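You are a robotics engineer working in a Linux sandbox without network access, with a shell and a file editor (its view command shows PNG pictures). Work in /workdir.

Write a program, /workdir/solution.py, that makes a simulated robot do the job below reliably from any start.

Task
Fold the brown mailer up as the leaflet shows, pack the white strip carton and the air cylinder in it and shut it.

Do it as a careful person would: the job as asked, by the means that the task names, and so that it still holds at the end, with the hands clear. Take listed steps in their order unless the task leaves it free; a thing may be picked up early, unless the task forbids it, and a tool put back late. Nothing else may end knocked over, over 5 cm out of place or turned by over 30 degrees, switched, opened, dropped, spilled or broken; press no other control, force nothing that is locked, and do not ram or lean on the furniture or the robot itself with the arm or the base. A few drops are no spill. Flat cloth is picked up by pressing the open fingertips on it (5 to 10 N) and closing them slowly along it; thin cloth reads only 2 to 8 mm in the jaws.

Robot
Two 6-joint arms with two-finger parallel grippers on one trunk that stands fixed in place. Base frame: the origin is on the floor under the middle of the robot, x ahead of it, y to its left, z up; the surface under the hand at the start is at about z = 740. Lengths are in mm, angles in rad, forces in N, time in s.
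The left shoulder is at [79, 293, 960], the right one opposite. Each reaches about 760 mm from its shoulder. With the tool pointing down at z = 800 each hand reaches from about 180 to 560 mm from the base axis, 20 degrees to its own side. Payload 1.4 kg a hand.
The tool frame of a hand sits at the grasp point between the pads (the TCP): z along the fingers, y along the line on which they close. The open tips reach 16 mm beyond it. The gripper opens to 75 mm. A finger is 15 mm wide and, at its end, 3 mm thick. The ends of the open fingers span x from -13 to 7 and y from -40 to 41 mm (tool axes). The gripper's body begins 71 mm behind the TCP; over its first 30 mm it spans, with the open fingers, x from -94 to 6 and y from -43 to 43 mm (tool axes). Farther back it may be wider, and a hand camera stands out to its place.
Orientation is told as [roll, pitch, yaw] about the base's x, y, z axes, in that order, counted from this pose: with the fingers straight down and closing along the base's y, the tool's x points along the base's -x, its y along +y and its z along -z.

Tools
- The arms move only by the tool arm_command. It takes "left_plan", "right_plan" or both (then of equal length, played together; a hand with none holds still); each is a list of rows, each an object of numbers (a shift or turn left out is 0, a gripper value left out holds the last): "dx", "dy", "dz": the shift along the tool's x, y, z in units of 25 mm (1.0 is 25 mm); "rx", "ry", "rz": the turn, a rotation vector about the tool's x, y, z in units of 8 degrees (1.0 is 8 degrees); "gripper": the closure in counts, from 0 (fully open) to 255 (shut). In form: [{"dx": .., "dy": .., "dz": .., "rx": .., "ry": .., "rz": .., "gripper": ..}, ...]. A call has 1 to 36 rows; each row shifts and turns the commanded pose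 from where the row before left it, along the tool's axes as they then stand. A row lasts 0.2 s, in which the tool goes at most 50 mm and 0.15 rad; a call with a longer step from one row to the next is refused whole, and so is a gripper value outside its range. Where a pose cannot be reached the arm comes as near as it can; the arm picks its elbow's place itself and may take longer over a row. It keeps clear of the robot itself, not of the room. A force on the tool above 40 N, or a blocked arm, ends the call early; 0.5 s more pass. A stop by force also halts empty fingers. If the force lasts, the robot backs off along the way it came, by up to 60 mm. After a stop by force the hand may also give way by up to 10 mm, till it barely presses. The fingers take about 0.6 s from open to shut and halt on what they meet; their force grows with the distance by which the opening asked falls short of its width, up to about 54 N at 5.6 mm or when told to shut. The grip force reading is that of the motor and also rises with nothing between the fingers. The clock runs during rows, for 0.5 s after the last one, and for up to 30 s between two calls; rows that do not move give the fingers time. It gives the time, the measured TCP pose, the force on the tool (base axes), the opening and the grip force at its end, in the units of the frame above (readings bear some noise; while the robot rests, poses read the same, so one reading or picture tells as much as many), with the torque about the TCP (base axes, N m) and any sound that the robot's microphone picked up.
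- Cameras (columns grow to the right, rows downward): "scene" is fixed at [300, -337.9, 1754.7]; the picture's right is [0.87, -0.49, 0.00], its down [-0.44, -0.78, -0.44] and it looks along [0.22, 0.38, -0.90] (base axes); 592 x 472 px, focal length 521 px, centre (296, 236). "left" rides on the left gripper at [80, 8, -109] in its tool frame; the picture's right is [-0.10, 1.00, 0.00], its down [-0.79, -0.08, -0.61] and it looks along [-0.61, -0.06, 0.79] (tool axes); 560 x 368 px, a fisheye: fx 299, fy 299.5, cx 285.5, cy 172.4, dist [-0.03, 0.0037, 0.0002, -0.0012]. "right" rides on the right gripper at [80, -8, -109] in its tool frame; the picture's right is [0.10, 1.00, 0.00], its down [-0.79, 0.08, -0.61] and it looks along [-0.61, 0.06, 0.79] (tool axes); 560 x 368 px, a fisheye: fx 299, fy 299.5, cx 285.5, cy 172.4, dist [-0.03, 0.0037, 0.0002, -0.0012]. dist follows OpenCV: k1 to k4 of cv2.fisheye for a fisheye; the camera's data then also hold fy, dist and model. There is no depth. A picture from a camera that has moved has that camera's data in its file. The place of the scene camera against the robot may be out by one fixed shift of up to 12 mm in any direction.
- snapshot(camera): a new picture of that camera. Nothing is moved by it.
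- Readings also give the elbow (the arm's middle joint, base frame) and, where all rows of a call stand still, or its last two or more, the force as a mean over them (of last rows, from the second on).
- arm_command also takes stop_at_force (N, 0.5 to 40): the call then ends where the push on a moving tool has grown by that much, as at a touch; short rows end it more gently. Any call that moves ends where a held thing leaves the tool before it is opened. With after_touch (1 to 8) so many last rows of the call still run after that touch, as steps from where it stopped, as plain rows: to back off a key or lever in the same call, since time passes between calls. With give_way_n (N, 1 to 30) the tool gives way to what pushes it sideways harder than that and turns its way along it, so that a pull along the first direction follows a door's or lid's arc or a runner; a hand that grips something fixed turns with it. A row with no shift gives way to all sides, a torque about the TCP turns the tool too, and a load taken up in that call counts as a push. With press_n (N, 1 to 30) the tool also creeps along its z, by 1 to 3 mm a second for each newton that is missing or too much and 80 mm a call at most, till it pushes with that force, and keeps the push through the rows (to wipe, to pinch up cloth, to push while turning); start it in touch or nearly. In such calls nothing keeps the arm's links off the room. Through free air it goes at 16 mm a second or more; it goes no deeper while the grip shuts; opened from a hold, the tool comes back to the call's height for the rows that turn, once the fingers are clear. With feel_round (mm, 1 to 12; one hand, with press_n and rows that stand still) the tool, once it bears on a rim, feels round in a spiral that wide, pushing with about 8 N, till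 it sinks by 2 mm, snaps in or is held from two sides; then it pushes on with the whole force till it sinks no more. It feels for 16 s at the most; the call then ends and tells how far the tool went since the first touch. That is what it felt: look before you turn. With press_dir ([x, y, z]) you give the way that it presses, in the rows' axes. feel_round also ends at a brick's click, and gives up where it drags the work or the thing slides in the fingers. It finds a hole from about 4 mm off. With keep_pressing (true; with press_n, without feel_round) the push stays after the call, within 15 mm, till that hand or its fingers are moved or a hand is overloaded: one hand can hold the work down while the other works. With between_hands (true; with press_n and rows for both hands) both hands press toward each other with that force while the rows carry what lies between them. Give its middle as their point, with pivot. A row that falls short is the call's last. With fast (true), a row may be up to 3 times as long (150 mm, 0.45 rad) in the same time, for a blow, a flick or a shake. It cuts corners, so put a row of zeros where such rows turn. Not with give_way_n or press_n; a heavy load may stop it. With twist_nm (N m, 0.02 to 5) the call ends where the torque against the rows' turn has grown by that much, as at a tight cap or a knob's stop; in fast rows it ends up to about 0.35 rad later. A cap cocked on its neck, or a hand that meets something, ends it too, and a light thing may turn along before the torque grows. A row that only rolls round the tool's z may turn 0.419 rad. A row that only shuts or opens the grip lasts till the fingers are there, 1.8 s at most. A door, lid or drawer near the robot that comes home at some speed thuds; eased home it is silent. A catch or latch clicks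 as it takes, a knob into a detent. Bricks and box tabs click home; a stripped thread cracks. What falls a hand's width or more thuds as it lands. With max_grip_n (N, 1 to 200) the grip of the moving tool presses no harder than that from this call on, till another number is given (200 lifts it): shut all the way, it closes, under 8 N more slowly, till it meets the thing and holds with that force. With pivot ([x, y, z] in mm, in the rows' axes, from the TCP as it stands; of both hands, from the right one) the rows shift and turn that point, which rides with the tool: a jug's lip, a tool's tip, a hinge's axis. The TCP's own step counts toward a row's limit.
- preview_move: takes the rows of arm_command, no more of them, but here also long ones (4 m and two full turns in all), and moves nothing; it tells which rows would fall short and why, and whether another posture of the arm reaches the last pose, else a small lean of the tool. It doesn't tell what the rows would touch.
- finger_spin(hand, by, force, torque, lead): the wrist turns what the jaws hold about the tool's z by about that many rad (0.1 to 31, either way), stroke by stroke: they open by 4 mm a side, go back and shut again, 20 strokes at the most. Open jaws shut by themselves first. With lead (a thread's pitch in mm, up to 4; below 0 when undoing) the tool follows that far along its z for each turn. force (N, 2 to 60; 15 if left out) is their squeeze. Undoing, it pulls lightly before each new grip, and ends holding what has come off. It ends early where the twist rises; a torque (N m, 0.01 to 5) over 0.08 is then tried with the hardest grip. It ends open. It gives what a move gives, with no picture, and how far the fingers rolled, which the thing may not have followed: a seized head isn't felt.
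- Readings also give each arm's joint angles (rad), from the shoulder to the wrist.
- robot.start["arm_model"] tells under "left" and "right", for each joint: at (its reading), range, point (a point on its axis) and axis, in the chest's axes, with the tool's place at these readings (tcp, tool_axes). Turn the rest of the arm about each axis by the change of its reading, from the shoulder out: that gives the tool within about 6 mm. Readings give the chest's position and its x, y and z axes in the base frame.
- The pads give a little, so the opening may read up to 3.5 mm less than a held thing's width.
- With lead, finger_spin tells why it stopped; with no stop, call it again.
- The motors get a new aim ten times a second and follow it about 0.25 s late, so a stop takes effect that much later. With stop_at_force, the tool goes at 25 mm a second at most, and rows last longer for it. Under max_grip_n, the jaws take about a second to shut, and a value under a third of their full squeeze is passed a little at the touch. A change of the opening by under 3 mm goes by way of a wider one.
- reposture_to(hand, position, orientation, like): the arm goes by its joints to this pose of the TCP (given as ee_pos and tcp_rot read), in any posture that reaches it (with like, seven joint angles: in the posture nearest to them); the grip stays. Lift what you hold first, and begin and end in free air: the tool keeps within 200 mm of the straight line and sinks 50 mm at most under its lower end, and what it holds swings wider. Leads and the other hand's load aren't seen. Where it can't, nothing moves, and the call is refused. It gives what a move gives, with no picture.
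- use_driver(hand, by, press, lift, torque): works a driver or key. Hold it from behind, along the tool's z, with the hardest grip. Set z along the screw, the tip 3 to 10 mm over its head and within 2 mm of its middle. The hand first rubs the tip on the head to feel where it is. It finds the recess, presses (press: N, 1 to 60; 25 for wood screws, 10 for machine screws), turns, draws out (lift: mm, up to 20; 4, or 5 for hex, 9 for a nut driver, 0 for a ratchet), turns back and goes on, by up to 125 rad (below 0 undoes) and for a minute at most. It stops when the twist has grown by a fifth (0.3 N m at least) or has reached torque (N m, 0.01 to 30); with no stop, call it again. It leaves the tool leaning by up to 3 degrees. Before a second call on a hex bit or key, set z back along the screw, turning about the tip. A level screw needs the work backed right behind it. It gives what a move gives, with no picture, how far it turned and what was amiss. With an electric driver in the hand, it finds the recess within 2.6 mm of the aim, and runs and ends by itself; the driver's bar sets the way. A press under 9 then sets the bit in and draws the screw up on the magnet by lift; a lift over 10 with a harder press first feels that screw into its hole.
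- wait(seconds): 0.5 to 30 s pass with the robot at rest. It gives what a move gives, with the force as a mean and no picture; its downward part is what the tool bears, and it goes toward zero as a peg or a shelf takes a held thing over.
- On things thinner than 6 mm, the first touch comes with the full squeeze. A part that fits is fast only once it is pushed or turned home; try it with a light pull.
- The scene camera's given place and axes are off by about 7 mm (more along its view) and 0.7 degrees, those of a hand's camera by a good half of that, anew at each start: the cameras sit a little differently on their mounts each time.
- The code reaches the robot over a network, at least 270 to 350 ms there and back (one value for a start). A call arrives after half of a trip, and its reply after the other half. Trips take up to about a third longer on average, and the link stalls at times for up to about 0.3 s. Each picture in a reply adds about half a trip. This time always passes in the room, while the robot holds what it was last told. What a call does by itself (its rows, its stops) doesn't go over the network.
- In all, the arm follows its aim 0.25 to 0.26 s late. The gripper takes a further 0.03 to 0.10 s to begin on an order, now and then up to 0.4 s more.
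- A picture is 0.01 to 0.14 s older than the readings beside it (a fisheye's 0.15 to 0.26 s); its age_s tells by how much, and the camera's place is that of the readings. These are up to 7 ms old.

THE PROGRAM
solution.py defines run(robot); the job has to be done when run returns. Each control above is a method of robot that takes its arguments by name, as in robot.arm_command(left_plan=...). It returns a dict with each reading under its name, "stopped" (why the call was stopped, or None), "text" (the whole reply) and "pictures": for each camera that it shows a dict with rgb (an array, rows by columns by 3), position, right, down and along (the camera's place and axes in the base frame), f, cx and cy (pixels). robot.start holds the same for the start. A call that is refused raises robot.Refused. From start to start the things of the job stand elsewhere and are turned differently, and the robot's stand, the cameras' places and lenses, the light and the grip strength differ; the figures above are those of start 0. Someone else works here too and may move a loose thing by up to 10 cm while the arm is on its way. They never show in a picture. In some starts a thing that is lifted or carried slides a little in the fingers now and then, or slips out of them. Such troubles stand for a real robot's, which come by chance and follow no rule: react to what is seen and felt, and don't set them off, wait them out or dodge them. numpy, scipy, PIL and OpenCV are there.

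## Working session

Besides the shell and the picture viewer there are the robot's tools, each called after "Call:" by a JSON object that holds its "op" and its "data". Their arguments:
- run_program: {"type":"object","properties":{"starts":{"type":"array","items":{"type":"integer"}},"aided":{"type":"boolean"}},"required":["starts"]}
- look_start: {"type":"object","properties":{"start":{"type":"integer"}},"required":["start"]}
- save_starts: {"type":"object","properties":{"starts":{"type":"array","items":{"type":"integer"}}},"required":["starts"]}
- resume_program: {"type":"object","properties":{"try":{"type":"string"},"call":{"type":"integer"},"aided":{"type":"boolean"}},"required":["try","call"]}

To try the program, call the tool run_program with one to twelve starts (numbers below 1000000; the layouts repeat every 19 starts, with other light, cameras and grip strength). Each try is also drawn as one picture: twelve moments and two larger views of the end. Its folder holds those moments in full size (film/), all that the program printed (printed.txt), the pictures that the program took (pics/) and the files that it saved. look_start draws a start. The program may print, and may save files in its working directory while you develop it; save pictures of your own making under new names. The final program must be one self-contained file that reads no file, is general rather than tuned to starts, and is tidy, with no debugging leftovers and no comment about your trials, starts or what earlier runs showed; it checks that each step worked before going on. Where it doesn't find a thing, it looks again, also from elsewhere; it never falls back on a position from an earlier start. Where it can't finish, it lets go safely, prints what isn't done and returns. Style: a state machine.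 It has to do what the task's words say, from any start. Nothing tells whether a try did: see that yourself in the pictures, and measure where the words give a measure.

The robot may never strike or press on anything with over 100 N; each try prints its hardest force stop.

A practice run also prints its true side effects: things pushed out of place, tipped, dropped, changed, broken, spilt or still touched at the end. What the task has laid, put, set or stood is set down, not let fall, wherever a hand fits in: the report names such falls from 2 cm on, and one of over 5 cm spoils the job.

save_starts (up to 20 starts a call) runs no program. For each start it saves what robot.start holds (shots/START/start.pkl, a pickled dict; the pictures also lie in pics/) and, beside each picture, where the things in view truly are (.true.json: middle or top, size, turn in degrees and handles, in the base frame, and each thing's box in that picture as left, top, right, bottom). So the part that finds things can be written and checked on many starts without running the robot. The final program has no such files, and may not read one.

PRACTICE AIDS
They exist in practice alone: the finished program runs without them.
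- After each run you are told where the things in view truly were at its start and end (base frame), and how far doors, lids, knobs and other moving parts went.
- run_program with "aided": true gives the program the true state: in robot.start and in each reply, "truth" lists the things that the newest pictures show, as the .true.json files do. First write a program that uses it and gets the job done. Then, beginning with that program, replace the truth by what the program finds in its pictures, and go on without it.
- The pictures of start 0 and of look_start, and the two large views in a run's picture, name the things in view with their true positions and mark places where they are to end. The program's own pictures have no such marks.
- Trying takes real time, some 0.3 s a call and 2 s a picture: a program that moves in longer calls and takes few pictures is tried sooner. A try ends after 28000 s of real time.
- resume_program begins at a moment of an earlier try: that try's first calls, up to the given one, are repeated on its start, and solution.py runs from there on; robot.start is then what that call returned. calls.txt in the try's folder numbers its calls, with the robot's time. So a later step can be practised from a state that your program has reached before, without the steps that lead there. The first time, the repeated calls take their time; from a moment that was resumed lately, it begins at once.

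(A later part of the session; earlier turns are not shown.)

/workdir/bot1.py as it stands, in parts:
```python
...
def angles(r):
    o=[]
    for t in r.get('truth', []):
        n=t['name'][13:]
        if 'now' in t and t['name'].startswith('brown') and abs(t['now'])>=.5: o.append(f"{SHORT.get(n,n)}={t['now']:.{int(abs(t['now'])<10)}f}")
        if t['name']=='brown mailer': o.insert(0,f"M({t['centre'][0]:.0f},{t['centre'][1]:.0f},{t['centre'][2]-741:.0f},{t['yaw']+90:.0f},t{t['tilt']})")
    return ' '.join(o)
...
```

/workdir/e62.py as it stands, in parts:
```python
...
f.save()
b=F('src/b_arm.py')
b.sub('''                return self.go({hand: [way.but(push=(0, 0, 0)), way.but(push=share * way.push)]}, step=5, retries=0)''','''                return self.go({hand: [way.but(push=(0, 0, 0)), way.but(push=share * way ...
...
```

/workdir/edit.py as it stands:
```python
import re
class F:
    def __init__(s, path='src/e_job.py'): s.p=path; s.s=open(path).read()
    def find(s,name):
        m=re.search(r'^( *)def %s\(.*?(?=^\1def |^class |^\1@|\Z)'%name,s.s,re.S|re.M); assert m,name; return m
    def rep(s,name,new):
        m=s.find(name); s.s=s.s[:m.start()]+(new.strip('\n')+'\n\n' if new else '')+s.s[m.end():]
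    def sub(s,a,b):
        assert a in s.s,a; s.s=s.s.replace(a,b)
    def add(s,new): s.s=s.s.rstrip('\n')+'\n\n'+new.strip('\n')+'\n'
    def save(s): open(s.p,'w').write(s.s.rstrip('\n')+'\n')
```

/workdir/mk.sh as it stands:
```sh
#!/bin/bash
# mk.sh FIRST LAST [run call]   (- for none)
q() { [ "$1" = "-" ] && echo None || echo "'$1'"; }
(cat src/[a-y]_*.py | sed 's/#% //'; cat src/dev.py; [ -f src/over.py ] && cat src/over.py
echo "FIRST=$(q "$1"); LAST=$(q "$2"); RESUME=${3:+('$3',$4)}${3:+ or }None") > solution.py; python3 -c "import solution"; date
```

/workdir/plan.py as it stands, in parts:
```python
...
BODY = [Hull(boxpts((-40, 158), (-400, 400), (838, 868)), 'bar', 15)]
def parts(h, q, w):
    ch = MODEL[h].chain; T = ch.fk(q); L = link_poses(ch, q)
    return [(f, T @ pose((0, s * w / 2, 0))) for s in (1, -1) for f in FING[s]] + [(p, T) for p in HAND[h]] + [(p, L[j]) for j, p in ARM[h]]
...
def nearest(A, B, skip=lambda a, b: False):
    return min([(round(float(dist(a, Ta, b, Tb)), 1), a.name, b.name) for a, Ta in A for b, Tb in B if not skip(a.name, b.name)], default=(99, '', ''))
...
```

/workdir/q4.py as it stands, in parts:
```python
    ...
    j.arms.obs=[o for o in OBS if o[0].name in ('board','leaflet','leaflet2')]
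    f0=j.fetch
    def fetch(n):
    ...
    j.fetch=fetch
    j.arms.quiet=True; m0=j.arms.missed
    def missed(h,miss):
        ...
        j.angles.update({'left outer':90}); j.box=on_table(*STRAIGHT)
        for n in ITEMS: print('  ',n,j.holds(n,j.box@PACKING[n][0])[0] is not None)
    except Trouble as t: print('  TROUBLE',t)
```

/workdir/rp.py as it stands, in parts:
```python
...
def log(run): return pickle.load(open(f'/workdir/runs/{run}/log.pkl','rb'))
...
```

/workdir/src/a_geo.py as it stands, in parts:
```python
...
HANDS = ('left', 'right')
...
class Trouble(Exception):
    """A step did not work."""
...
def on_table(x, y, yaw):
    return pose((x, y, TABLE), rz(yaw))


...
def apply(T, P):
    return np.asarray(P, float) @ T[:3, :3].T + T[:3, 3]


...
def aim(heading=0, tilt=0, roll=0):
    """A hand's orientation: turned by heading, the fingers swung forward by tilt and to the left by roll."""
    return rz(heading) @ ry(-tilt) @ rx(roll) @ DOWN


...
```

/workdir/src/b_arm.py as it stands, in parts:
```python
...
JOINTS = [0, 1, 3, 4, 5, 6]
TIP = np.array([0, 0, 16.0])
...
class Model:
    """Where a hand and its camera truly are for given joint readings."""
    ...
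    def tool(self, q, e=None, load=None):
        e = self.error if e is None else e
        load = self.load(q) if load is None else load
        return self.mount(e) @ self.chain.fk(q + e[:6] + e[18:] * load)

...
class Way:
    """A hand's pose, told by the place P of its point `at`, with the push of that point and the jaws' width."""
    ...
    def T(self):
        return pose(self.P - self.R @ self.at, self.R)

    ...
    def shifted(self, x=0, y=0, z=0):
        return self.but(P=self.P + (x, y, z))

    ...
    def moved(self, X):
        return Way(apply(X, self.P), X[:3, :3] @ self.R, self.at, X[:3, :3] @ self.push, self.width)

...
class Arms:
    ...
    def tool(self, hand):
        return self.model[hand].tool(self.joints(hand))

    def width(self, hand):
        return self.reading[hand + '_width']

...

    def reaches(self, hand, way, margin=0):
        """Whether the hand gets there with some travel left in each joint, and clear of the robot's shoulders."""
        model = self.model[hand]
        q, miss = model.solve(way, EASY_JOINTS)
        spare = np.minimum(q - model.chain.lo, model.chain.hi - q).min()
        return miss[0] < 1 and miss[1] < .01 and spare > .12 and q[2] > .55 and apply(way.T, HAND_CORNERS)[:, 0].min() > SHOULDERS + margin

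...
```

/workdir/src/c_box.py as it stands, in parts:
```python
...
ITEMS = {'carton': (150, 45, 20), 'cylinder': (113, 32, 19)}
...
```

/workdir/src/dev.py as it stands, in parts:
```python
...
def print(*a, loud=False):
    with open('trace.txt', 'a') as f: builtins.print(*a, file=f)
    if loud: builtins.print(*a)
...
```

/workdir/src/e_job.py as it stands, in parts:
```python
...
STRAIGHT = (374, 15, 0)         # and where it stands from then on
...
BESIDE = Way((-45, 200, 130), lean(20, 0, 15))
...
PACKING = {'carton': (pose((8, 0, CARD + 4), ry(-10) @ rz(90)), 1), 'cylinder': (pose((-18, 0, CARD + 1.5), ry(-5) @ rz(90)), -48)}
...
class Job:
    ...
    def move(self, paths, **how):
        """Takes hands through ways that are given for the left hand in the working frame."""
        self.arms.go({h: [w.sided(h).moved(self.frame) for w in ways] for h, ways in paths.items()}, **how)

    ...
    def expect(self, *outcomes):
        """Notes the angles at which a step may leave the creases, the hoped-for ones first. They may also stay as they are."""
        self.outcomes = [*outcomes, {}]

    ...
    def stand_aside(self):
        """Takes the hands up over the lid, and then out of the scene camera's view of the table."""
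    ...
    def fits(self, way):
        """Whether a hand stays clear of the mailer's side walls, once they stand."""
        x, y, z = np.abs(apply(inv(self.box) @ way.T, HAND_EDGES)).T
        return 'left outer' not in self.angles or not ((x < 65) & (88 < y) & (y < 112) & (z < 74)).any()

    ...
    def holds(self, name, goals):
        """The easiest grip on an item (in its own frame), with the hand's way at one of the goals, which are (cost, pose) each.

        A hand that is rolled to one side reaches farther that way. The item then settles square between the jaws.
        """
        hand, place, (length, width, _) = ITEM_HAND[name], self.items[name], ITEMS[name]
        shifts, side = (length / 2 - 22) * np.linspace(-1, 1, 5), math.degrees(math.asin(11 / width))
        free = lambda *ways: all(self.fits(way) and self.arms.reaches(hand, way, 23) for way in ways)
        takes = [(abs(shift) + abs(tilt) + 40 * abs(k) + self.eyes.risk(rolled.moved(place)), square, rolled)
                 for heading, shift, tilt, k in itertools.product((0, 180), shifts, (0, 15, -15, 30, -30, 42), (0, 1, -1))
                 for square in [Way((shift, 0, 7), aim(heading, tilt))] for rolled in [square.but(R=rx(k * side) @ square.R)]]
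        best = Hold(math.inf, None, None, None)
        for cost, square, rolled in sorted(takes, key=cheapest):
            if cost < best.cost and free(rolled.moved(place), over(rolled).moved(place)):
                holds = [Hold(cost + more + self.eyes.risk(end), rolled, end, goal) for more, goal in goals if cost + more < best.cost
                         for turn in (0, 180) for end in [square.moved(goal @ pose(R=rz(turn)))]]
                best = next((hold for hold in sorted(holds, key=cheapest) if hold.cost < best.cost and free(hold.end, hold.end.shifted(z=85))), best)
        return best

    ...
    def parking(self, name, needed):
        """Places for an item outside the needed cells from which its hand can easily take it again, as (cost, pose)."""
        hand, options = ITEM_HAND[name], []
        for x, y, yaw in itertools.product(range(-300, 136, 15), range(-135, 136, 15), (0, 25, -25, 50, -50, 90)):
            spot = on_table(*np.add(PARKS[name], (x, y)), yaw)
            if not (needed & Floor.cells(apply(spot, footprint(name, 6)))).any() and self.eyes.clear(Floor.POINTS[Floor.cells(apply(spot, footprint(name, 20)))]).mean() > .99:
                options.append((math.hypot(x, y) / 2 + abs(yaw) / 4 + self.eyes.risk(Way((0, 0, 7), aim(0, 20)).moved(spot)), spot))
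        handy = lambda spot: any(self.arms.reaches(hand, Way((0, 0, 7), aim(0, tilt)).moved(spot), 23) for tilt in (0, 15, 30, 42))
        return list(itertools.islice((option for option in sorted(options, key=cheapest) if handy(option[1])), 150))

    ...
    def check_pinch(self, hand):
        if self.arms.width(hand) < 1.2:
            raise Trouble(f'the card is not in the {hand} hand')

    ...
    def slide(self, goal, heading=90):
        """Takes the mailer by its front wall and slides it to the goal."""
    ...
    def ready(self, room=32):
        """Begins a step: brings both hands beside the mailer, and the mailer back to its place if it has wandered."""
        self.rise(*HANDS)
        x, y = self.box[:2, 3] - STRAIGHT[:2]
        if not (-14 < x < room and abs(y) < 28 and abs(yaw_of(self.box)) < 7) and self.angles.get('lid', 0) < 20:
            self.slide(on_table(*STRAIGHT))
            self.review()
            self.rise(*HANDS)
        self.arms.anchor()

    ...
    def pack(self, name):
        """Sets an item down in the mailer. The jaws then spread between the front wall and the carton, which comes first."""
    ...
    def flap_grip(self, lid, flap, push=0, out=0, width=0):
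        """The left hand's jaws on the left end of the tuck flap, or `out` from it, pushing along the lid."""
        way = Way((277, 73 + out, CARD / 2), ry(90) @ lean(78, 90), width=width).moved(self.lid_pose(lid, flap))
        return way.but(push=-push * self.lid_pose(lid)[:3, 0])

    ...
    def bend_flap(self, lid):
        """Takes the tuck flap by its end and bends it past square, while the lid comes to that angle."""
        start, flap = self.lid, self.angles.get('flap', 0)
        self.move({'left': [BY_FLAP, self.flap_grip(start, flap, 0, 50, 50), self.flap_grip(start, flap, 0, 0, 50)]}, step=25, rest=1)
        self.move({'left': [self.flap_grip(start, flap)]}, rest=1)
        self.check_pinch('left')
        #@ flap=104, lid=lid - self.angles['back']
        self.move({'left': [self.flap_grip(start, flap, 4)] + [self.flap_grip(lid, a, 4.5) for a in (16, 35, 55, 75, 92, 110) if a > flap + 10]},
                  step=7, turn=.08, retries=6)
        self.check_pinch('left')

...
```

```bash
cd /workdir && grep -h "TROUBLE" runs/058_start*/trace.txt | cut -d' ' -f3- | cut -c1-75 | sort | uniq -c | sort -rn; grep -n -B3 -A2 "other arm" runs/058_start*/trace.txt | grep -v "see 0" | head -12 | cut -c1-230; grep -h "force on the" runs/05[78]_start*/trace.txt | sed 's/ [LR][FB]e=[0-9]*//g' | cut -c1-190
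```

```text
     38 tuck the card is not in the left hand [('tuck', 1690), ('bend_flap', 1658),
     22 tuck lid and flap are not between the jaws [('tuck', 1691), ('take_wedge', 
     10 pack cylinder a pose is out of the left arm's reach (row 1 (row 1: the arm 
      9 clear_table the carton could not be picked up [('clear_table', 1189), ('tra
      2 tuck a pose is out of the left arm's reach [('tuck', 1690), ('bend_flap', 1
      2 pack carton the carton could not be picked up [('pack', 1591), ('transfer',
      1 turn_blank a move was cut short (stopped in row 13 (left hand): the force o
      1 roll_side left the tabs did not click [('roll_side', 1559), ('latch', 1578)
      1 roll_side left a move was cut short (stopped in row 5 (left hand): the forc
      1 roll_side left a move was cut short (stopped in row 2 (left hand): the held
      1 pack cylinder a move was cut short (stopped in row 2 (left hand): the force
runs/058_start46/trace.txt-351-277 rise:7 l(-45,200,130)d(1,3,2)F(-1,0,-0)w75 r(-45,-200,130)d(-1,-3,-3)F(-5,0,-0)w75 RBe=78 RFe=84
runs/058_start46/trace.txt-352-278 slide:4 r(-64,0,38)d(2,3,3)F(-1,-0,1)w40 B=79 F=76 lid=4
runs/058_start46/trace.txt-353-279 slide:5 r(-64,0,38)d(3,2,3)F(1,-0,2)w2g58 M(409,-4,10.6) B=76 F=81 Lo=51 Lt=40
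runs/058_start46/trace.txt:354:280 slide:8 r(-88,30,38)d(8,-6,3)F(-3,-3,-0)w2g58 M(387,5,1.4 t0 z1) right hand out of reach, approached as far as the arm can: row 4 (row 4: the arm would meet the other arm; short by 8.0 mm and 0.0
runs/058_start46/trace.txt:355:281 slide:10 r(-64,0,38)d(7,-3,3)F(-1,-2,0)w40 M(387,5,1.4) F=76 right hand out of reach, approached as far as the arm can: row 1 (row 1: the arm would meet the other arm; short by 7.0 mm and 0.035 r
runs/058_start46/trace.txt:356:282 slide:10 r(-64,0,38)d(7,-3,3)F(0,-2,-0)w40 right hand out of reach, approached as far as the arm can: row 1 (row 1: the arm would meet the other arm; short by 6.0 mm and 0.035 rad)
runs/058_start46/trace.txt-357-283 slide:11 r(-115,0,100)d(2,-2,-1)F(3,5,0)w40
runs/058_start46/trace.txt-358-284 rise:7 l(-45,200,130)d(-1,-0,-0)F(-1,1,-2)w75 r(-45,-200,130)d(5,1,-0)F(4,1,0)w40 M(387,5,1.0)
60 drag:18 l(43,44,3)d(14,-2,1)F(0,-1,-0)w0 r(10,-331,3)d(-36,31,-1)F(-1,-1,1)w0 M(319,5,71.2 t0 z1) stopped: stopped in row 22 (left hand): the force on the tool passed its limit at 40 N (t
TROUBLE 60 turn_blank a move was cut short (stopped in row 22 (left hand): the force on the tool passed its limit at 40 N  [('turn_blank', 1206), ('drag', 1193), ('go', 363)]
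turn_blank: a move was cut short (stopped in row 22 (left hand): the force on the tool passed its limit at 40 N (the readings are from after the stop); the commanded pose is now the measured
348 transfer:9 l(171,309,42)d(-16,0,-38)F(-7,0,-0)w32 stopped: stopped in row 2 (left hand): the force on the tool passed its limit at 40 N (the readings are from after the 
TROUBLE 353 pack cylinder a move was cut short (stopped in row 2 (left hand): the force on the tool passed its limit at 40 N ( [('pack', 1591), ('transfer', 1162), ('go', 369)]
pack cylinder: a move was cut short (stopped in row 2 (left hand): the force on the tool passed its limit at 40 N (the readings are from after the stop); the commanded pose is now the measur
79 drag:18 l(60,172,3)d(11,3,-3)F(2,-0,1)w0 r(94,-137,3)d(-7,-1,0)F(2,1,1)w0 M(337,-7,40.3 t0 z1) stopped: stopped in row 13 (left hand): the force on the tool passed its limit at 40 N (the 
TROUBLE 79 turn_blank a move was cut short (stopped in row 13 (left hand): the force on the tool passed its limit at 40 N  [('turn_blank', 1236), ('drag', 1223), ('go', 369)]
turn_blank: a move was cut short (stopped in row 13 (left hand): the force on the tool passed its limit at 40 N (the readings are from after the stop); the commanded pose is now the measured
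219 latch:9 l(-38,100,66)d(9,-4,9)F(-0,-0,0)w11g14 M(410,-4,0.8 t1 z2) B=81 F=81 Lt=52 stopped: stopped in row 5 (left hand): the force on the tool passed its limit at 40 N (the readings are
TROUBLE 219 roll_side left a move was cut short (stopped in row 5 (left hand): the force on the tool passed its limit at 40 N ( [('roll_side', 1559), ('latch', 1572), ('move', 929)]
roll_side left: a move was cut short (stopped in row 5 (left hand): the force on the tool passed its limit at 40 N (the readings are from after the stop); the commanded pose is now the measu
```

```bash
cd /workdir && grep -l "force on the" runs/05[5-8]_start*/trace.txt; python3 - <<'E'
from rp import *
import glob
for f in sorted(glob.glob('runs/05[78]_start*/trace.txt')):
    if 'force on the' not in open(f).read(): continue
    run=f.split('/')[1]; L=log(run)
    for n,(tag,r,info) in enumerate(L):
        if r.get('stopped') and 'force on' in r['stopped'] and tag.startswith('go'):
            h='left'; mod=Model(L[0][1],h); mod.error=info['err'][h]; q=np.array(r[h+'_joint angles'])[JOINTS]; T=mod.tool(q)
            P={k:parts(k,np.array(r[k+'_joint angles'])[JOINTS],r[k+'_width']) for k in HANDS}
            print(run,tag,q.round(2).tolist(),'tip',apply(T,TIP),'cam',apply(T,[85,8,-117]),'z',T[:3,2].round(2).tolist(),nearest(P['left'],P['right']),nearest([x for x in P['left'] if x[0].name!='upper'],[(BODY[0],np.eye(4))]),r['stopped'][45:260])
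E
```

```text
runs/055_start0/trace.txt
runs/055_start14/trace.txt
runs/055_start2/trace.txt
runs/055_start9/trace.txt
runs/056_start15/trace.txt
runs/056_start3/trace.txt
runs/056_start4/trace.txt
runs/057_start25/trace.txt
runs/058_start40/trace.txt
runs/058_start45/trace.txt
runs/058_start46/trace.txt
057_start25 go 60 drag:18 [0.38, 0.52, 2.13, 0.44, 1.55, 0.16] tip [320.5 187.1 743.2] cam [238.8 214.  875.8] z [-0.0, -0.02, -1.0] (40.0, 'body', 'body') (40.0, 'body', 'bar') he tool passed its limit at 40 N (the readings are from after the stop); the commanded pose is now the measured one
058_start40 go 348 transfer:9 [-0.02, 1.35, 0.53, 1.24, 1.57, -0.49] tip [541.9 330.3 744.4] cam [475.4 372.2 881.4] z [-0.05, 0.0, -1.0] (40.0, 'body', 'body') (40.0, 'body', 'bar') e tool passed its limit at 40 N (the readings are from after the stop); the commanded pose is now the measured one
058_start45 go 79 drag:18 [0.34, 0.61, 1.99, 0.52, 1.57, 0.16] tip [339.7 194.7 740. ] cam [263.3 216.1 876.7] z [-0.04, 0.01, -1.0] (40.0, 'body', 'body') (40.0, 'body', 'bar') he tool passed its limit at 40 N (the readings are from after the stop); the commanded pose is now the measured one
058_start46 go 219 latch:9 [0.65, 0.54, 2.33, -0.44, 2.01, 0.44] tip [416.2 103.8 764.3] cam [259.4 109.1 783.6] z [0.77, 0.01, -0.64] (40.0, 'body', 'body') (40.0, 'body', 'bar') e tool passed its limit at 40 N (the readings are from after the stop); the commanded pose is now the measured one
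```

```bash
cd /workdir && cat > e63.py <<'E'
from edit import F
f=F()
f.sub("self.fits(way) and self.arms.reaches(hand, way, 23) for way in ways)","self.fits(way) and self.arms.reaches(hand, way, 23, .72) for way in ways)")
f.sub("self.arms.reaches(hand, Way((0, 0, 7), aim(0, tilt)).moved(spot), 23)","self.arms.reaches(hand, Way((0, 0, 7), aim(0, tilt)).moved(spot), 23, .8)")
f.sub('''            self.slide(on_table(*STRAIGHT))
''','''            self.move({'left': [BESIDE.shifted(y=70)]})
            self.slide(on_table(*STRAIGHT))
''')
f.sub('''        self.move({'left': [self.flap_grip(start, flap)]}, rest=1)
        self.check_pinch('left')
''','''        self.move({'left': [self.flap_grip(start, flap)]}, rest=1)
        if self.arms.width('left') < 1.2:
            self.angles['flap'] = (flap + 30) % 80
            self.expect()
            raise Trouble('the flap was missed')
''')
f.save()
b=F('src/b_arm.py')
b.sub('''    def reaches(self, hand, way, margin=0):
        """Whether the hand gets there with some travel left in each joint, and clear of the robot's shoulders."""''','''    def reaches(self, hand, way, margin=0, elbow=.55):
        """Whether the hand gets there with some travel left in each joint, a bent elbow, and clear of the robot's shoulders."""''')
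b.sub("q[2] > .55","q[2] > elbow")
b.save()
s=open('q4.py').read()
a=s.index("    f0=j.fetch"); c=s.index("    j.arms.quiet")
s=s[:a]+s[c:]
s=s.replace("for n in ITEMS: print('  ',n,j.holds(n,j.box@PACKING[n][0])[0] is not None)","""j.angles.update({'front':84,'back':84,'lid':6,**{f'{h} {p}':a for h in HANDS for p,a in (('outer',90),('top',80),('inner',100),('front ear',90),('back ear',90))}}); j.arms.ang=dict(j.angles); j.arms.quiet=True; j.stand_aside(); j.arms.quiet=False; j.arms.obs=[]
        for n in ITEMS: print('  ',n,j.holds(n,[(0,j.box@PACKING[n][0])])[0]); j.pack(n)""")
open('q4.py','w').write(s)
E
python3 e63.py && ./mk.sh - - && (python3 q4.py 057_start22 057_start27 057_start29 > /tmp/a.txt 2>&1 & python3 q4.py 057_start32 058_start52 058_start43 > /tmp/b.txt 2>&1; wait); cat /tmp/a.txt /tmp/b.txt | grep -v "^==" | cut -c1-170
```

```text
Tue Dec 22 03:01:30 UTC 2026
# 057_start22 [313.1 158.3] -28 {'carton': ([483.0, -214.0], -77), 'cylinder': ([254.0, 367.0], -18)}
  -> {'carton': ([570.0, -315.0], 25), 'cylinder': ([520.0, 370.0], -50)}
  drags 3 t=155
   carton 15.0
37 168.1 rise:7       cam-cam=117(right)
43 183.1 transfer:11  r-box=2(yawmotor/flap)
44 184.6 set_down:3   r-box=2(yawmotor/flap)
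45 186.1 set_down:4   r-box=2(yawmotor/flap)
46 188.2 set_down:5   r-box=2(yawmotor/flap)
48 191.8 pack:14      hands=18(finger-/yawmotor)
49 194.3 pack:15      hands=18(finger-/yawmotor) r-box=1(finger+/front)
50 196.4 pack:16      hands=20(finger-/yawmotor)
   cylinder 0.0
60 219.6 set_down:3   l-box=6(finger-/right top)
61 221.1 set_down:4   l-box=4(finger-/front)
# 057_start27 [381.7 -58.3] 6 {'carton': ([681.0, -247.0], -177), 'cylinder': ([614.0, 232.0], 60)}
  -> {'carton': ([681.0, -247.0], -177), 'cylinder': ([535.0, 340.0], -25)}
  drags 3 t=130
   carton 30.0
28 142.5 rise:7       cam-cam=106(right) l-q4=0.19
36 161.5 set_down:4   r-box=3(finger+/front)
39 167.6 pack:14      hands=12(finger-/yawmotor) r-box=-1(finger+/front)
40 170.1 pack:15      hands=13(finger-/yawmotor) r-box=-9(finger+/front)
41 172.2 pack:16      hands=13(finger-/yawmotor) r-box=-1(finger+/front)
   cylinder 15.0
50 194.5 transfer:11  l-box=-3(yawmotor/flap)
51 196.0 set_down:3   l-box=-3(yawmotor/flap)
52 197.5 set_down:4   l-box=-2(yawmotor/flap)
53 199.6 set_down:5   l-box=-3(yawmotor/flap)
# 057_start29 [ 415.5 -205.2] 18 {'carton': ([608.0, -376.0], 15), 'cylinder': ([568.0, 233.0], 120)}
  -> {'carton': ([675.0, -375.0], 0), 'cylinder': ([640.0, 265.0], 0)}
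  drags 3 t=147
   carton 42.0
37 159.6 rise:7       cam-cam=125(right)
43 176.2 transfer:11  r-box=-4(yawmotor/flap)
44 177.7 set_down:3   r-box=-6(yawmotor/flap)
45 179.2 set_down:4   r-box=-4(yawmotor/flap)
46 181.3 set_down:5   r-box=-5(yawmotor/flap)
48 185.7 pack:14      hands=22(tip-/yawmotor)
49 188.2 pack:15      hands=22(finger-/yawmotor) r-box=-0(finger+/front)
50 190.3 pack:16      hands=24(finger-/yawmotor)
   cylinder 30.0
59 213.6 transfer:11  l-box=6(yawmotor/flap)
60 215.1 set_down:3   l-box=6(yawmotor/flap)
61 216.6 set_down:4   l-box=-2(finger-/front)
62 218.7 set_down:5   l-box=4(finger-/front)
# 057_start32 [239.6  -0.3] 6 {'carton': ([486.0, -276.0], -21), 'cylinder': ([225.0, 333.0], -95)}
  -> {'carton': ([555.0, -315.0], 25), 'cylinder': ([225.0, 333.0], -95)}
  drags 3 t=130
   carton 15.0
28 143.2 rise:7       cam-cam=121(right)
34 158.2 transfer:11  r-box=1(yawmotor/flap)
35 159.7 set_down:3   r-box=2(yawmotor/flap)
36 161.2 set_down:4   r-box=2(yawmotor/flap)
37 163.3 set_down:5   r-box=1(yawmotor/flap)
39 166.9 pack:14      hands=24(finger-/yawmotor) r-box=3(finger+/front)
40 169.4 pack:15      r-box=-6(finger+/front)
41 171.5 pack:16      r-box=3(finger+/front)
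   cylinder 67.97595231906186
52 197.6 set_down:4   l-box=-3(finger-/front)
53 199.7 set_down:5   l-box=4(finger-/front)
# 058_start52 [399.5  10.8] -27 {'carton': ([684.0, -385.0], 52), 'cylinder': ([418.0, 352.0], -119)}
  -> {'carton': ([684.0, -385.0], 52), 'cylinder': ([610.0, 325.0], 0)}
  drags 3 t=129
   carton 82.0
28 142.1 rise:7       cam-cam=112(right)
36 161.7 set_down:4   r-box=5(finger+/front)
39 168.2 pack:14      hands=15(finger-/yawmotor) r-box=1(finger+/front)
40 170.7 pack:15      hands=17(finger-/yawmotor) r-box=-8(finger+/front)
41 172.8 pack:16      hands=17(finger-/yawmotor) r-box=1(finger+/front)
   cylinder 37.605582688038126
52 199.1 set_down:4   l-box=-2(finger-/front)
53 201.2 set_down:5   l-box=4(finger-/front)
# 058_start43 [425.5 -19.5] -34 {'carton': ([565.0, -301.0], 78), 'cylinder': ([361.0, 260.0], -92)}
  -> {'carton': ([495.0, -360.0], 0), 'cylinder': ([565.0, 325.0], -25)}
  drags 3 t=149
   carton 0.0
37 162.3 rise:7       cam-cam=124(right)
43 177.9 transfer:11  r-box=1(yawmotor/flap)
44 179.4 set_down:3   r-box=1(yawmotor/flap)
45 180.9 set_down:4   r-box=1(yawmotor/flap)
46 183.0 set_down:5   r-box=1(yawmotor/flap)
49 188.7 pack:15      r-box=-1(finger+/front)
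   cylinder 30.75778058782001
61 216.1 set_down:4   l-box=-3(finger-/front)
62 218.2 set_down:5   l-box=4(finger-/front)
```

Call:
{"op": "run_program", "data": {"starts": [60,62,65,66,67,68,70,71,72,73,74,75], "aided": true}}

```text
start 60: the program ran to its end; ended at 1128 s after 434 calls; force stops 0; side effects: none; picture: runs/059_start60/film.png
truly, at the start (base frame, mm): brown mailer middle [325.0, 156.0, 741.0], turned -118.0 degrees; white strip carton middle [496.0, -216.0, 750.0], turned -76.0 degrees; brown mailer inside top [329.0, 154.0, 743.0], turned -118.0 degrees; air cylinder middle [275.0, 361.0, 751.0], turned -19.0 degrees; red plug gauge middle [432.0, -408.0, 782.0], turned -90.0 degrees; green plug gauge middle [432.0, -478.0, 782.0], turned -90.0 degrees; brown mailer left front ear middle [306.0, 309.0, 741.0], turned to -0.0 degrees (shut 90.0, open 0.0); brown mailer front wall middle [245.0, 199.0, 742.0], turned to 0.0 degrees (shut 90.0, open 0.0); brown mailer left outer wall middle [389.0, 275.0, 741.0], turned to -0.0 degrees (shut 90.0, open 0.0); brown mailer left wall top middle [405.0, 306.0, 741.0], turned to -0.0 degrees (shut 90.0, open 0.0); brown mailer left inner wall middle [421.0, 336.0, 741.0], turned to -0.0 degrees (shut 90.0, open 0.0); yellow oil bottle middle [462.0, -552.0, 790.0], turned -90.0 degrees; brown mailer left back ear middle [463.0, 226.0, 741.0], turned to 0.0 degrees (shut 90.0, open 0.0); brown mailer back wall middle [405.0, 114.0, 741.0], turned to -0.0 degrees (shut 90.0, open 0.0); brown mailer right front ear middle [187.0, 87.0, 741.0], turned to -0.0 degrees (shut 90.0, open 0.0); brown mailer right outer wall middle [262.0, 37.0, 741.0], turned to 0.0 degrees (shut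 90.0, open 0.0)
truly, at the end (base frame, mm): brown mailer middle [413.0, 14.0, 741.0], turned -92.0 degrees; white strip carton middle [443.0, 4.0, 753.0], turned 85.0 degrees; brown mailer inside top [417.0, 14.0, 743.0], turned -92.0 degrees; air cylinder middle [390.0, 0.0, 752.0], turned -91.0 degrees; green plug gauge middle [432.0, -478.0, 782.0], turned -90.0 degrees; leaflet middle [245.0, 661.0, 873.0], turned 180.0 degrees; red plug gauge middle [432.0, -408.0, 782.0], turned -90.0 degrees; yellow oil bottle middle [462.0, -552.0, 790.0], turned -90.0 degrees; brown mailer left wall top middle [417.0, 114.0, 805.0], turned to 78.1 degrees (shut 90.0, open 0.0); brown mailer left front ear middle [380.0, 115.0, 774.0], turned to 89.5 degrees (shut 90.0, open 0.0); brown mailer left outer wall middle [417.0, 117.0, 773.0], turned to 89.6 degrees (shut 90.0, open 0.0); brown mailer left inner wall middle [416.0, 110.0, 775.0], turned to 101.1 degrees (shut 90.0, open 0.0); brown mailer left lid wing middle [421.0, 106.0, 779.0], turned to 89.1 degrees (shut 90.0, open 0.0); brown mailer left back ear middle [451.0, 113.0, 773.0], turned to 89.5 degrees (shut 90.0, open 0.0)
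truly, parts that move: brown mailer left front ear turns from 90 (shut) to 0 (open) degrees: -0 at the start, -8.3 to 149.5 on the way, 89.5 at the end; brown mailer front wall turns from 90 (shut) to 0 (open) degrees: 0 at the start, 0 to 138.9 on the way, 83.4 at the end; brown mailer left outer wall turns from 90 (shut) to 0 (open) degrees: -0 at the start, -0 to 90.5 on the way, 89.6 at the end; brown mailer left wall top turns from 90 (shut) to 0 (open) degrees: -0 at the start, -0 to 80.2 on the way, 78.1 at the end; brown mailer left inner wall turns from 90 (shut) to 0 (open) degrees: -0 at the start, -0 to 133.1 on the way, 101.1 at the end; brown mailer left back ear turns from 90 (shut) to 0 (open) degrees: 0 at the start, -10.5 to 146.8 on the way, 89.5 at the end; brown mailer back wall turns from 90 (shut) to 0 (open) degrees: -0 at the start, -0 to 139.9 on the way, 87.3 at the end; brown mailer right front ear turns from 90 (shut) to 0 (open) degrees: -0 at the start, -8.3 to 146.6 on the way, 89.6 at the end
END tuck t=1128 ['M(413,14,-2.0)', 'LBe=90', 'LFe=90', 'Li=101', 'Lo=90', 'Lt=78', 'Lw=89']

start 62: the program ran to its end; ended at 1274 s after 480 calls; force stops 1, the hardest at 40 N; side effects: none; picture: runs/059_start62/film.png
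truly, at the start (base frame, mm): brown mailer middle [429.0, -18.0, 742.0], turned -124.0 degrees; white strip carton middle [568.0, -300.0, 752.0], turned 80.0 degrees; brown mailer inside top [432.0, -20.0, 743.0], turned -124.0 degrees; air cylinder middle [364.0, 274.0, 749.0], turned 88.0 degrees; brown mailer front wall middle [354.0, 33.0, 742.0], turned to 0.0 degrees (shut 90.0, open 0.0); brown mailer left front ear middle [426.0, 137.0, 742.0], turned to -0.0 degrees (shut 90.0, open 0.0); brown mailer right front ear middle [284.0, -72.0, 741.0], turned to 0.0 degrees (shut 90.0, open 0.0); brown mailer left outer wall middle [505.0, 94.0, 742.0], turned to -0.0 degrees (shut 90.0, open 0.0); green plug gauge middle [532.0, -578.0, 782.0], turned -90.0 degrees; red plug gauge middle [532.0, -508.0, 782.0], turned -90.0 degrees; brown mailer left wall top middle [524.0, 122.0, 742.0], turned to -0.0 degrees (shut 90.0, open 0.0); brown mailer left inner wall middle [544.0, 151.0, 742.0], turned to -0.0 degrees (shut 90.0, open 0.0); brown mailer right outer wall middle [353.0, -129.0, 741.0], turned to 0.0 degrees (shut 90.0, open 0.0); brown mailer back wall middle [503.0, -69.0, 742.0], turned to -0.0 degrees (shut 90.0, open 0.0); yellow oil bottle middle [562.0, -652.0, 790.0], turned -90.0 degrees; brown mailer right wall top middle [333.0, -158.0, 741.0], turned to 0.0 degrees (shut 90.0, open 0.0)
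truly, at the end (base frame, mm): brown mailer middle [383.0, 24.0, 741.0], turned -90.0 degrees; white strip carton middle [414.0, 21.0, 753.0], turned 86.0 degrees; brown mailer inside top [387.0, 24.0, 743.0], turned -90.0 degrees; air cylinder middle [361.0, 35.0, 752.0], turned 89.0 degrees; leaflet middle [345.0, 561.0, 873.0], turned 180.0 degrees; brown mailer left wall top middle [384.0, 124.0, 805.0], turned to 77.9 degrees (shut 90.0, open 0.0); brown mailer left front ear middle [348.0, 125.0, 774.0], turned to 89.5 degrees (shut 90.0, open 0.0); brown mailer left outer wall middle [384.0, 128.0, 773.0], turned to 89.7 degrees (shut 90.0, open 0.0); brown mailer left inner wall middle [384.0, 120.0, 775.0], turned to 101.3 degrees (shut 90.0, open 0.0); red plug gauge middle [532.0, -508.0, 782.0], turned -90.0 degrees; green plug gauge middle [532.0, -578.0, 782.0], turned -90.0 degrees; brown mailer left lid wing middle [388.0, 116.0, 779.0], turned to 89.1 degrees (shut 90.0, open 0.0); brown mailer left back ear middle [418.0, 124.0, 772.0], turned to 89.5 degrees (shut 90.0, open 0.0)
truly, parts that move: brown mailer front wall turns from 90 (shut) to 0 (open) degrees: 0 at the start, -0.3 to 137.4 on the way, 83.4 at the end; brown mailer left front ear turns from 90 (shut) to 0 (open) degrees: -0 at the start, -5.3 to 149 on the way, 89.5 at the end; brown mailer right front ear turns from 90 (shut) to 0 (open) degrees: 0 at the start, -5.3 to 146.7 on the way, 89.7 at the end; brown mailer left outer wall turns from 90 (shut) to 0 (open) degrees: -0 at the start, -0.7 to 90.5 on the way, 89.7 at the end; brown mailer left wall top turns from 90 (shut) to 0 (open) degrees: -0 at the start, -0 to 79.9 on the way, 77.9 at the end; brown mailer left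 inner wall turns from 90 (shut) to 0 (open) degrees: -0 at the start, -0 to 132 on the way, 101.3 at the end; brown mailer right outer wall turns from 90 (shut) to 0 (open) degrees: 0 at the start, 0 to 90.5 on the way, 89.6 at the end; brown mailer back wall turns from 90 (shut) to 0 (open) degrees: -0 at the start, -0 to 138.5 on the way, 88.7 at the end
TROUBLE 72 turn_blank a move was cut short (stopped in row 13 (left hand): the force on the tool passed its limit at 40 N  [('turn_blank', 1239), ('drag', 1226), ('go', 369)]
TROUBLE 252 roll_side left a move was cut short (stopped in row 8 (left hand): the held thing left the tool; the commanded pose [('roll_side', 1563), ('latch', 1576), ('move', 940)]
TROUBLE 444 wing right the mailer does not look as it should [('wing', 1644), ('review', 1426), ('see', 994)]
END tuck t=1274 ['M(383,24,0.0)', 'LBe=90', 'LFe=90', 'Li=101', 'Lo=90', 'Lt=78', 'Lw=89']

start 65: the program ran to its end; ended at 1003 s after 390 calls; force stops 0; side effects: none; picture: runs/059_start65/film.png
truly, at the start (base frame, mm): brown mailer middle [386.0, -60.0, 741.0], turned -85.0 degrees; white strip carton middle [686.0, -251.0, 750.0], turned -177.0 degrees; brown mailer inside top [390.0, -60.0, 743.0], turned -85.0 degrees; air cylinder middle [616.0, 219.0, 749.0], turned -121.0 degrees; leaflet middle [345.0, 611.0, 873.0], turned 180.0 degrees; green plug gauge middle [532.0, -528.0, 782.0], turned -90.0 degrees; red plug gauge middle [532.0, -458.0, 782.0], turned -90.0 degrees; yellow oil bottle middle [562.0, -602.0, 790.0], turned -90.0 degrees; brown mailer right inner wall middle [405.0, -264.0, 741.0], turned to 0.0 degrees (shut 90.0, open 0.0); brown mailer right wall top middle [402.0, -229.0, 741.0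], turned to 0.0 degrees (shut 90.0, open 0.0); brown mailer left inner wall middle [367.0, 143.0, 741.0], turned to 0.0 degrees (shut 90.0, open 0.0); brown mailer right front ear middle [309.0, -194.0, 741.0], turned to -0.0 degrees (shut 90.0, open 0.0); brown mailer right outer wall middle [399.0, -195.0, 741.0], turned to -0.0 degrees (shut 90.0, open 0.0); brown mailer left wall top middle [370.0, 109.0, 741.0], turned to 0.0 degrees (shut 90.0, open 0.0); brown mailer left outer wall middle [374.0, 74.0, 741.0], turned to -0.0 degrees (shut 90.0, open 0.0); brown mailer left front ear middle [286.0, 57.0, 741.0], turned to -0.0 degrees (shut 90.0, open 0.0)
truly, at the end (base frame, mm): brown mailer middle [408.0, 30.0, 741.0], turned -88.0 degrees; white strip carton middle [438.0, 36.0, 753.0], turned -88.0 degrees; brown mailer inside top [412.0, 30.0, 743.0], turned -88.0 degrees; air cylinder middle [385.0, 41.0, 752.0], turned 92.0 degrees; leaflet middle [345.0, 611.0, 873.0], turned 180.0 degrees; brown mailer left wall top middle [404.0, 130.0, 805.0], turned to 77.9 degrees (shut 90.0, open 0.0); green plug gauge middle [532.0, -528.0, 782.0], turned -90.0 degrees; brown mailer left front ear middle [368.0, 128.0, 775.0], turned to 89.5 degrees (shut 90.0, open 0.0); brown mailer left outer wall middle [404.0, 133.0, 773.0], turned to 89.7 degrees (shut 90.0, open 0.0); red plug gauge middle [532.0, -458.0, 782.0], turned -90.0 degrees; brown mailer left inner wall middle [405.0, 126.0, 775.0], turned to 101.3 degrees (shut 90.0, open 0.0); brown mailer left lid wing middle [408.0, 122.0, 779.0], turned to 89.1 degrees (shut 90.0, open 0.0); brown mailer left back ear middle [438.0, 131.0, 772.0], turned to 89.5 degrees (shut 90.0, open 0.0); yellow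 oil bottle middle [562.0, -602.0, 790.0], turned -90.0 degrees
truly, parts that move: brown mailer right inner wall turns from 90 (shut) to 0 (open) degrees: 0 at the start, -0.1 to 134.8 on the way, 100.6 at the end; brown mailer right wall top turns from 90 (shut) to 0 (open) degrees: 0 at the start, -0.1 to 80.6 on the way, 78.7 at the end; brown mailer left inner wall turns from 90 (shut) to 0 (open) degrees: 0 at the start, -0.1 to 130.1 on the way, 101.3 at the end; brown mailer right front ear turns from 90 (shut) to 0 (open) degrees: -0 at the start, -6.5 to 144.8 on the way, 89.6 at the end; brown mailer right outer wall turns from 90 (shut) to 0 (open) degrees: -0 at the start, -0 to 90.4 on the way, 89.6 at the end; brown mailer left wall top turns from 90 (shut) to 0 (open) degrees: 0 at the start, 0 to 79.9 on the way, 77.9 at the end; brown mailer left outer wall turns from 90 (shut) to 0 (open) degrees: -0 at the start, -0.6 to 90.5 on the way, 89.7 at the end; brown mailer left front ear turns from 90 (shut) to 0 (open) degrees: -0 at the start, -6.5 to 148.9 on the way, 89.5 at the end
END tuck t=1003 ['M(408,30,2.0)', 'LBe=90', 'LFe=90', 'Li=101', 'Lo=90', 'Lt=78', 'Lw=89']

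start 66: the program ran to its end; ended at 1037 s after 385 calls; force stops 0; side effects: none; picture: runs/059_start66/film.png
truly, at the start (base frame, mm): brown mailer middle [433.0, 15.0, 741.0], turned -61.0 degrees; white strip carton middle [575.0, -217.0, 752.0], turned 112.0 degrees; brown mailer inside top [436.0, 17.0, 743.0], turned -61.0 degrees; air cylinder middle [496.0, 403.0, 749.0], turned 145.0 degrees; green plug gauge middle [532.0, -478.0, 782.0], turned -90.0 degrees; brown mailer left front ear middle [293.0, 82.0, 741.0], turned to -0.0 degrees (shut 90.0, open 0.0); brown mailer left wall top middle [350.0, 164.0, 741.0], turned to 0.0 degrees (shut 90.0, open 0.0); brown mailer left inner wall middle [333.0, 193.0, 741.0], turned to 0.0 degrees (shut 90.0, open 0.0); brown mailer left outer wall middle [367.0, 133.0, 741.0], turned to -0.0 degrees (shut 90.0, open 0.0); red plug gauge middle [532.0, -408.0, 782.0], turned -90.0 degrees; yellow oil bottle middle [562.0, -552.0, 790.0], turned -90.0 degrees; brown mailer left back ear middle [449.0, 169.0, 741.0], turned to 0.0 degrees (shut 90.0, open 0.0); brown mailer front wall middle [354.0, -29.0, 741.0], turned to 0.0 degrees (shut 90.0, open 0.0); brown mailer back wall middle [512.0, 60.0, 741.0], turned to -0.0 degrees (shut 90.0, open 0.0); brown mailer left lid wing middle [534.0, 204.0, 741.0], turned to 0.0 degrees (shut 90.0, open 0.0); brown mailer lid middle [589.0, 103.0, 741.0], turned to -0.0 degrees (shut 90.0, open 0.0)
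truly, at the end (base frame, mm): brown mailer middle [404.0, 18.0, 741.0], turned -92.0 degrees; white strip carton middle [430.0, 8.0, 753.0], turned -96.0 degrees; brown mailer inside top [408.0, 18.0, 743.0], turned -92.0 degrees; air cylinder middle [379.0, 24.0, 752.0], turned 88.0 degrees; leaflet middle [345.0, 661.0, 873.0], turned 180.0 degrees; brown mailer left wall top middle [407.0, 118.0, 805.0], turned to 77.9 degrees (shut 90.0, open 0.0); brown mailer left front ear middle [371.0, 119.0, 774.0], turned to 89.5 degrees (shut 90.0, open 0.0); brown mailer left lid wing middle [407.0, 110.0, 791.0], turned to 89.4 degrees (shut 90.0, open 0.0); green plug gauge middle [532.0, -478.0, 782.0], turned -90.0 degrees; brown mailer left outer wall middle [408.0, 121.0, 773.0], turned to 89.6 degrees (shut 90.0, open 0.0); brown mailer left inner wall middle [407.0, 114.0, 775.0], turned to 101.3 degrees (shut 90.0, open 0.0); red plug gauge middle [532.0, -408.0, 782.0], turned -90.0 degrees; brown mailer left back ear middle [441.0, 117.0, 773.0], turned to 89.5 degrees (shut 90.0, open 0.0); yellow oil bottle middle [562.0, -552.0, 790.0], turned -90.0 degrees
truly, parts that move: brown mailer left front ear turns from 90 (shut) to 0 (open) degrees: -0 at the start, -5.6 to 149.3 on the way, 89.5 at the end; brown mailer left wall top turns from 90 (shut) to 0 (open) degrees: 0 at the start, -0.1 to 79.9 on the way, 77.9 at the end; brown mailer left inner wall turns from 90 (shut) to 0 (open) degrees: 0 at the start, 0 to 133.3 on the way, 101.3 at the end; brown mailer left outer wall turns from 90 (shut) to 0 (open) degrees: -0 at the start, -0.7 to 90.7 on the way, 89.6 at the end; brown mailer left back ear turns from 90 (shut) to 0 (open) degrees: 0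 at the start, -10.3 to 149.3 on the way, 89.5 at the end; brown mailer front wall turns from 90 (shut) to 0 (open) degrees: 0 at the start, 0 to 137.5 on the way, 83.4 at the end; brown mailer back wall turns from 90 (shut) to 0 (open) degrees: -0 at the start, -0.1 to 139.8 on the way, 87.7 at the end; brown mailer left lid wing turns from 90 (shut) to 0 (open) degrees: 0 at the start, 0 to 151 on the way, 89.4 at the end
END tuck t=1037 ['M(404,18,-2.0)', 'LBe=90', 'LFe=90', 'Li=101', 'Lo=90', 'Lt=78', 'Lw=89']

start 67: the program ran to its end; ended at 1083 s after 406 calls; force stops 1, the hardest at 40 N; side effects: none; picture: runs/059_start67/film.png
truly, at the start (base frame, mm): brown mailer middle [421.0, -210.0, 741.0], turned -72.0 degrees; white strip carton middle [613.0, -381.0, 750.0], turned 14.0 degrees; brown mailer inside top [425.0, -209.0, 743.0], turned -72.0 degrees; air cylinder middle [569.0, 239.0, 749.0], turned 120.0 degrees; leaflet middle [345.0, 511.0, 873.0], turned 180.0 degrees; brown mailer front wall middle [335.0, -238.0, 741.0], turned to 0.0 degrees (shut 90.0, open 0.0); brown mailer right front ear middle [375.0, -358.0, 741.0], turned to -0.0 degrees (shut 90.0, open 0.0); brown mailer left front ear middle [298.0, -117.0, 741.0], turned to -0.0 degrees (shut 90.0, open 0.0); brown mailer right outer wall middle [462.0, -339.0, 741.0], turned to -0.0 degrees (shut 90.0, open 0.0); brown mailer right wall top middle [473.0, -372.0, 741.0], turned to 0.0 degrees (shut 90.0, open 0.0); brown mailer left outer wall middle [380.0, -82.0, 741.0], turned to -0.0 degrees (shut 90.0, open 0.0); brown mailer right inner wall middle [483.0, -405.0, 741.0], turned to 0.0 degrees (shut 90.0, open 0.0); brown mailer left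 wall top middle [369.0, -49.0, 741.0], turned to 0.0 degrees (shut 90.0, open 0.0); brown mailer back wall middle [507.0, -183.0, 741.0], turned to -0.0 degrees (shut 90.0, open 0.0); brown mailer right back ear middle [544.0, -303.0, 741.0], turned to 0.0 degrees (shut 90.0, open 0.0); brown mailer left inner wall middle [359.0, -16.0, 741.0], turned to 0.0 degrees (shut 90.0, open 0.0)
truly, at the end (base frame, mm): brown mailer middle [388.0, 22.0, 741.0], turned -89.0 degrees; white strip carton middle [418.0, 16.0, 753.0], turned 87.0 degrees; brown mailer inside top [392.0, 22.0, 743.0], turned -89.0 degrees; air cylinder middle [368.0, 33.0, 752.0], turned 90.0 degrees; brown mailer left wall top middle [387.0, 122.0, 805.0], turned to 78.3 degrees (shut 90.0, open 0.0); brown mailer left front ear middle [350.0, 121.0, 774.0], turned to 89.6 degrees (shut 90.0, open 0.0); brown mailer left outer wall middle [387.0, 125.0, 773.0], turned to 89.7 degrees (shut 90.0, open 0.0); red plug gauge middle [532.0, -558.0, 782.0], turned -90.0 degrees; brown mailer left inner wall middle [387.0, 118.0, 775.0], turned to 101.0 degrees (shut 90.0, open 0.0); brown mailer left lid wing middle [390.0, 114.0, 779.0], turned to 89.2 degrees (shut 90.0, open 0.0); green plug gauge middle [532.0, -628.0, 782.0], turned -90.0 degrees; brown mailer left back ear middle [420.0, 122.0, 772.0], turned to 89.5 degrees (shut 90.0, open 0.0)
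truly, parts that move: brown mailer front wall turns from 90 (shut) to 0 (open) degrees: 0 at the start, 0 to 138.1 on the way, 83.4 at the end; brown mailer right front ear turns from 90 (shut) to 0 (open) degrees: -0 at the start, -6.7 to 142.1 on the way, 89.5 at the end; brown mailer left front ear turns from 90 (shut) to 0 (open) degrees: -0 at the start, -6.7 to 146.1 on the way, 89.6 at the end; brown mailer right outer wall turns from 90 (shut) to 0 (open) degrees: -0 at the start, -0 to 90.4 on the way, 89.6 at the end; brown mailer right wall top turns from 90 (shut) to 0 (open) degrees: 0 at the start, -0.1 to 80.2 on the way, 78.2 at the end; brown mailer left outer wall turns from 90 (shut) to 0 (open) degrees: -0 at the start, -0.5 to 90.6 on the way, 89.7 at the end; brown mailer right inner wall turns from 90 (shut) to 0 (open) degrees: 0 at the start, 0 to 135.2 on the way, 101 at the end; brown mailer left wall top turns from 90 (shut) to 0 (open) degrees: 0 at the start, 0 to 80.2 on the way, 78.3 at the end
TROUBLE 66 turn_blank a move was cut short (stopped in row 18 (left hand): the force on the tool passed its limit at 40 N  [('turn_blank', 1239), ('drag', 1226), ('go', 369)]
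END tuck t=1083 ['M(388,22,1.0)', 'LBe=90', 'LFe=90', 'Li=101', 'Lo=90', 'Lt=78', 'Lw=89']

start 68: the program ran to its end; ended at 1182 s after 469 calls; force stops 0; side effects: none; picture: runs/059_start68/film.png
truly, at the start (base frame, mm): brown mailer middle [433.0, -60.0, 741.0], turned -119.0 degrees; white strip carton middle [460.0, -418.0, 750.0], turned 128.0 degrees; brown mailer inside top [436.0, -62.0, 743.0], turned -119.0 degrees; air cylinder middle [467.0, 251.0, 749.0], turned 15.0 degrees; brown mailer right front ear middle [293.0, -127.0, 741.0], turned to -0.0 degrees (shut 90.0, open 0.0); brown mailer front wall middle [354.0, -16.0, 741.0], turned to 0.0 degrees (shut 90.0, open 0.0); brown mailer right outer wall middle [367.0, -178.0, 741.0], turned to -0.0 degrees (shut 90.0, open 0.0); brown mailer right wall top middle [350.0, -208.0, 741.0], turned to 0.0 degrees (shut 90.0, open 0.0); brown mailer right inner wall middle [334.0, -238.0, 741.0], turned to 0.0 degrees (shut 90.0, open 0.0); brown mailer left front ear middle [416.0, 94.0, 741.0], turned to -0.0 degrees (shut 90.0, open 0.0); brown mailer right back ear middle [449.0, -213.0, 741.0], turned to 0.0 degrees (shut 90.0, open 0.0); brown mailer left outer wall middle [498.0, 58.0, 741.0], turned to -0.0 degrees (shut 90.0, open 0.0); brown mailer back wall middle [512.0, -104.0, 741.0], turned to -0.0 degrees (shut 90.0, open 0.0); brown mailer left wall top middle [515.0, 89.0, 741.0], turned to 0.0 degrees (shut 90.0, open 0.0); brown mailer left inner wall middle [532.0, 119.0, 741.0], turned to 0.0 degrees (shut 90.0, open 0.0); brown mailer right lid wing middle [534.0, -248.0, 741.0], turned to 0.0 degrees (shut 90.0, open 0.0)
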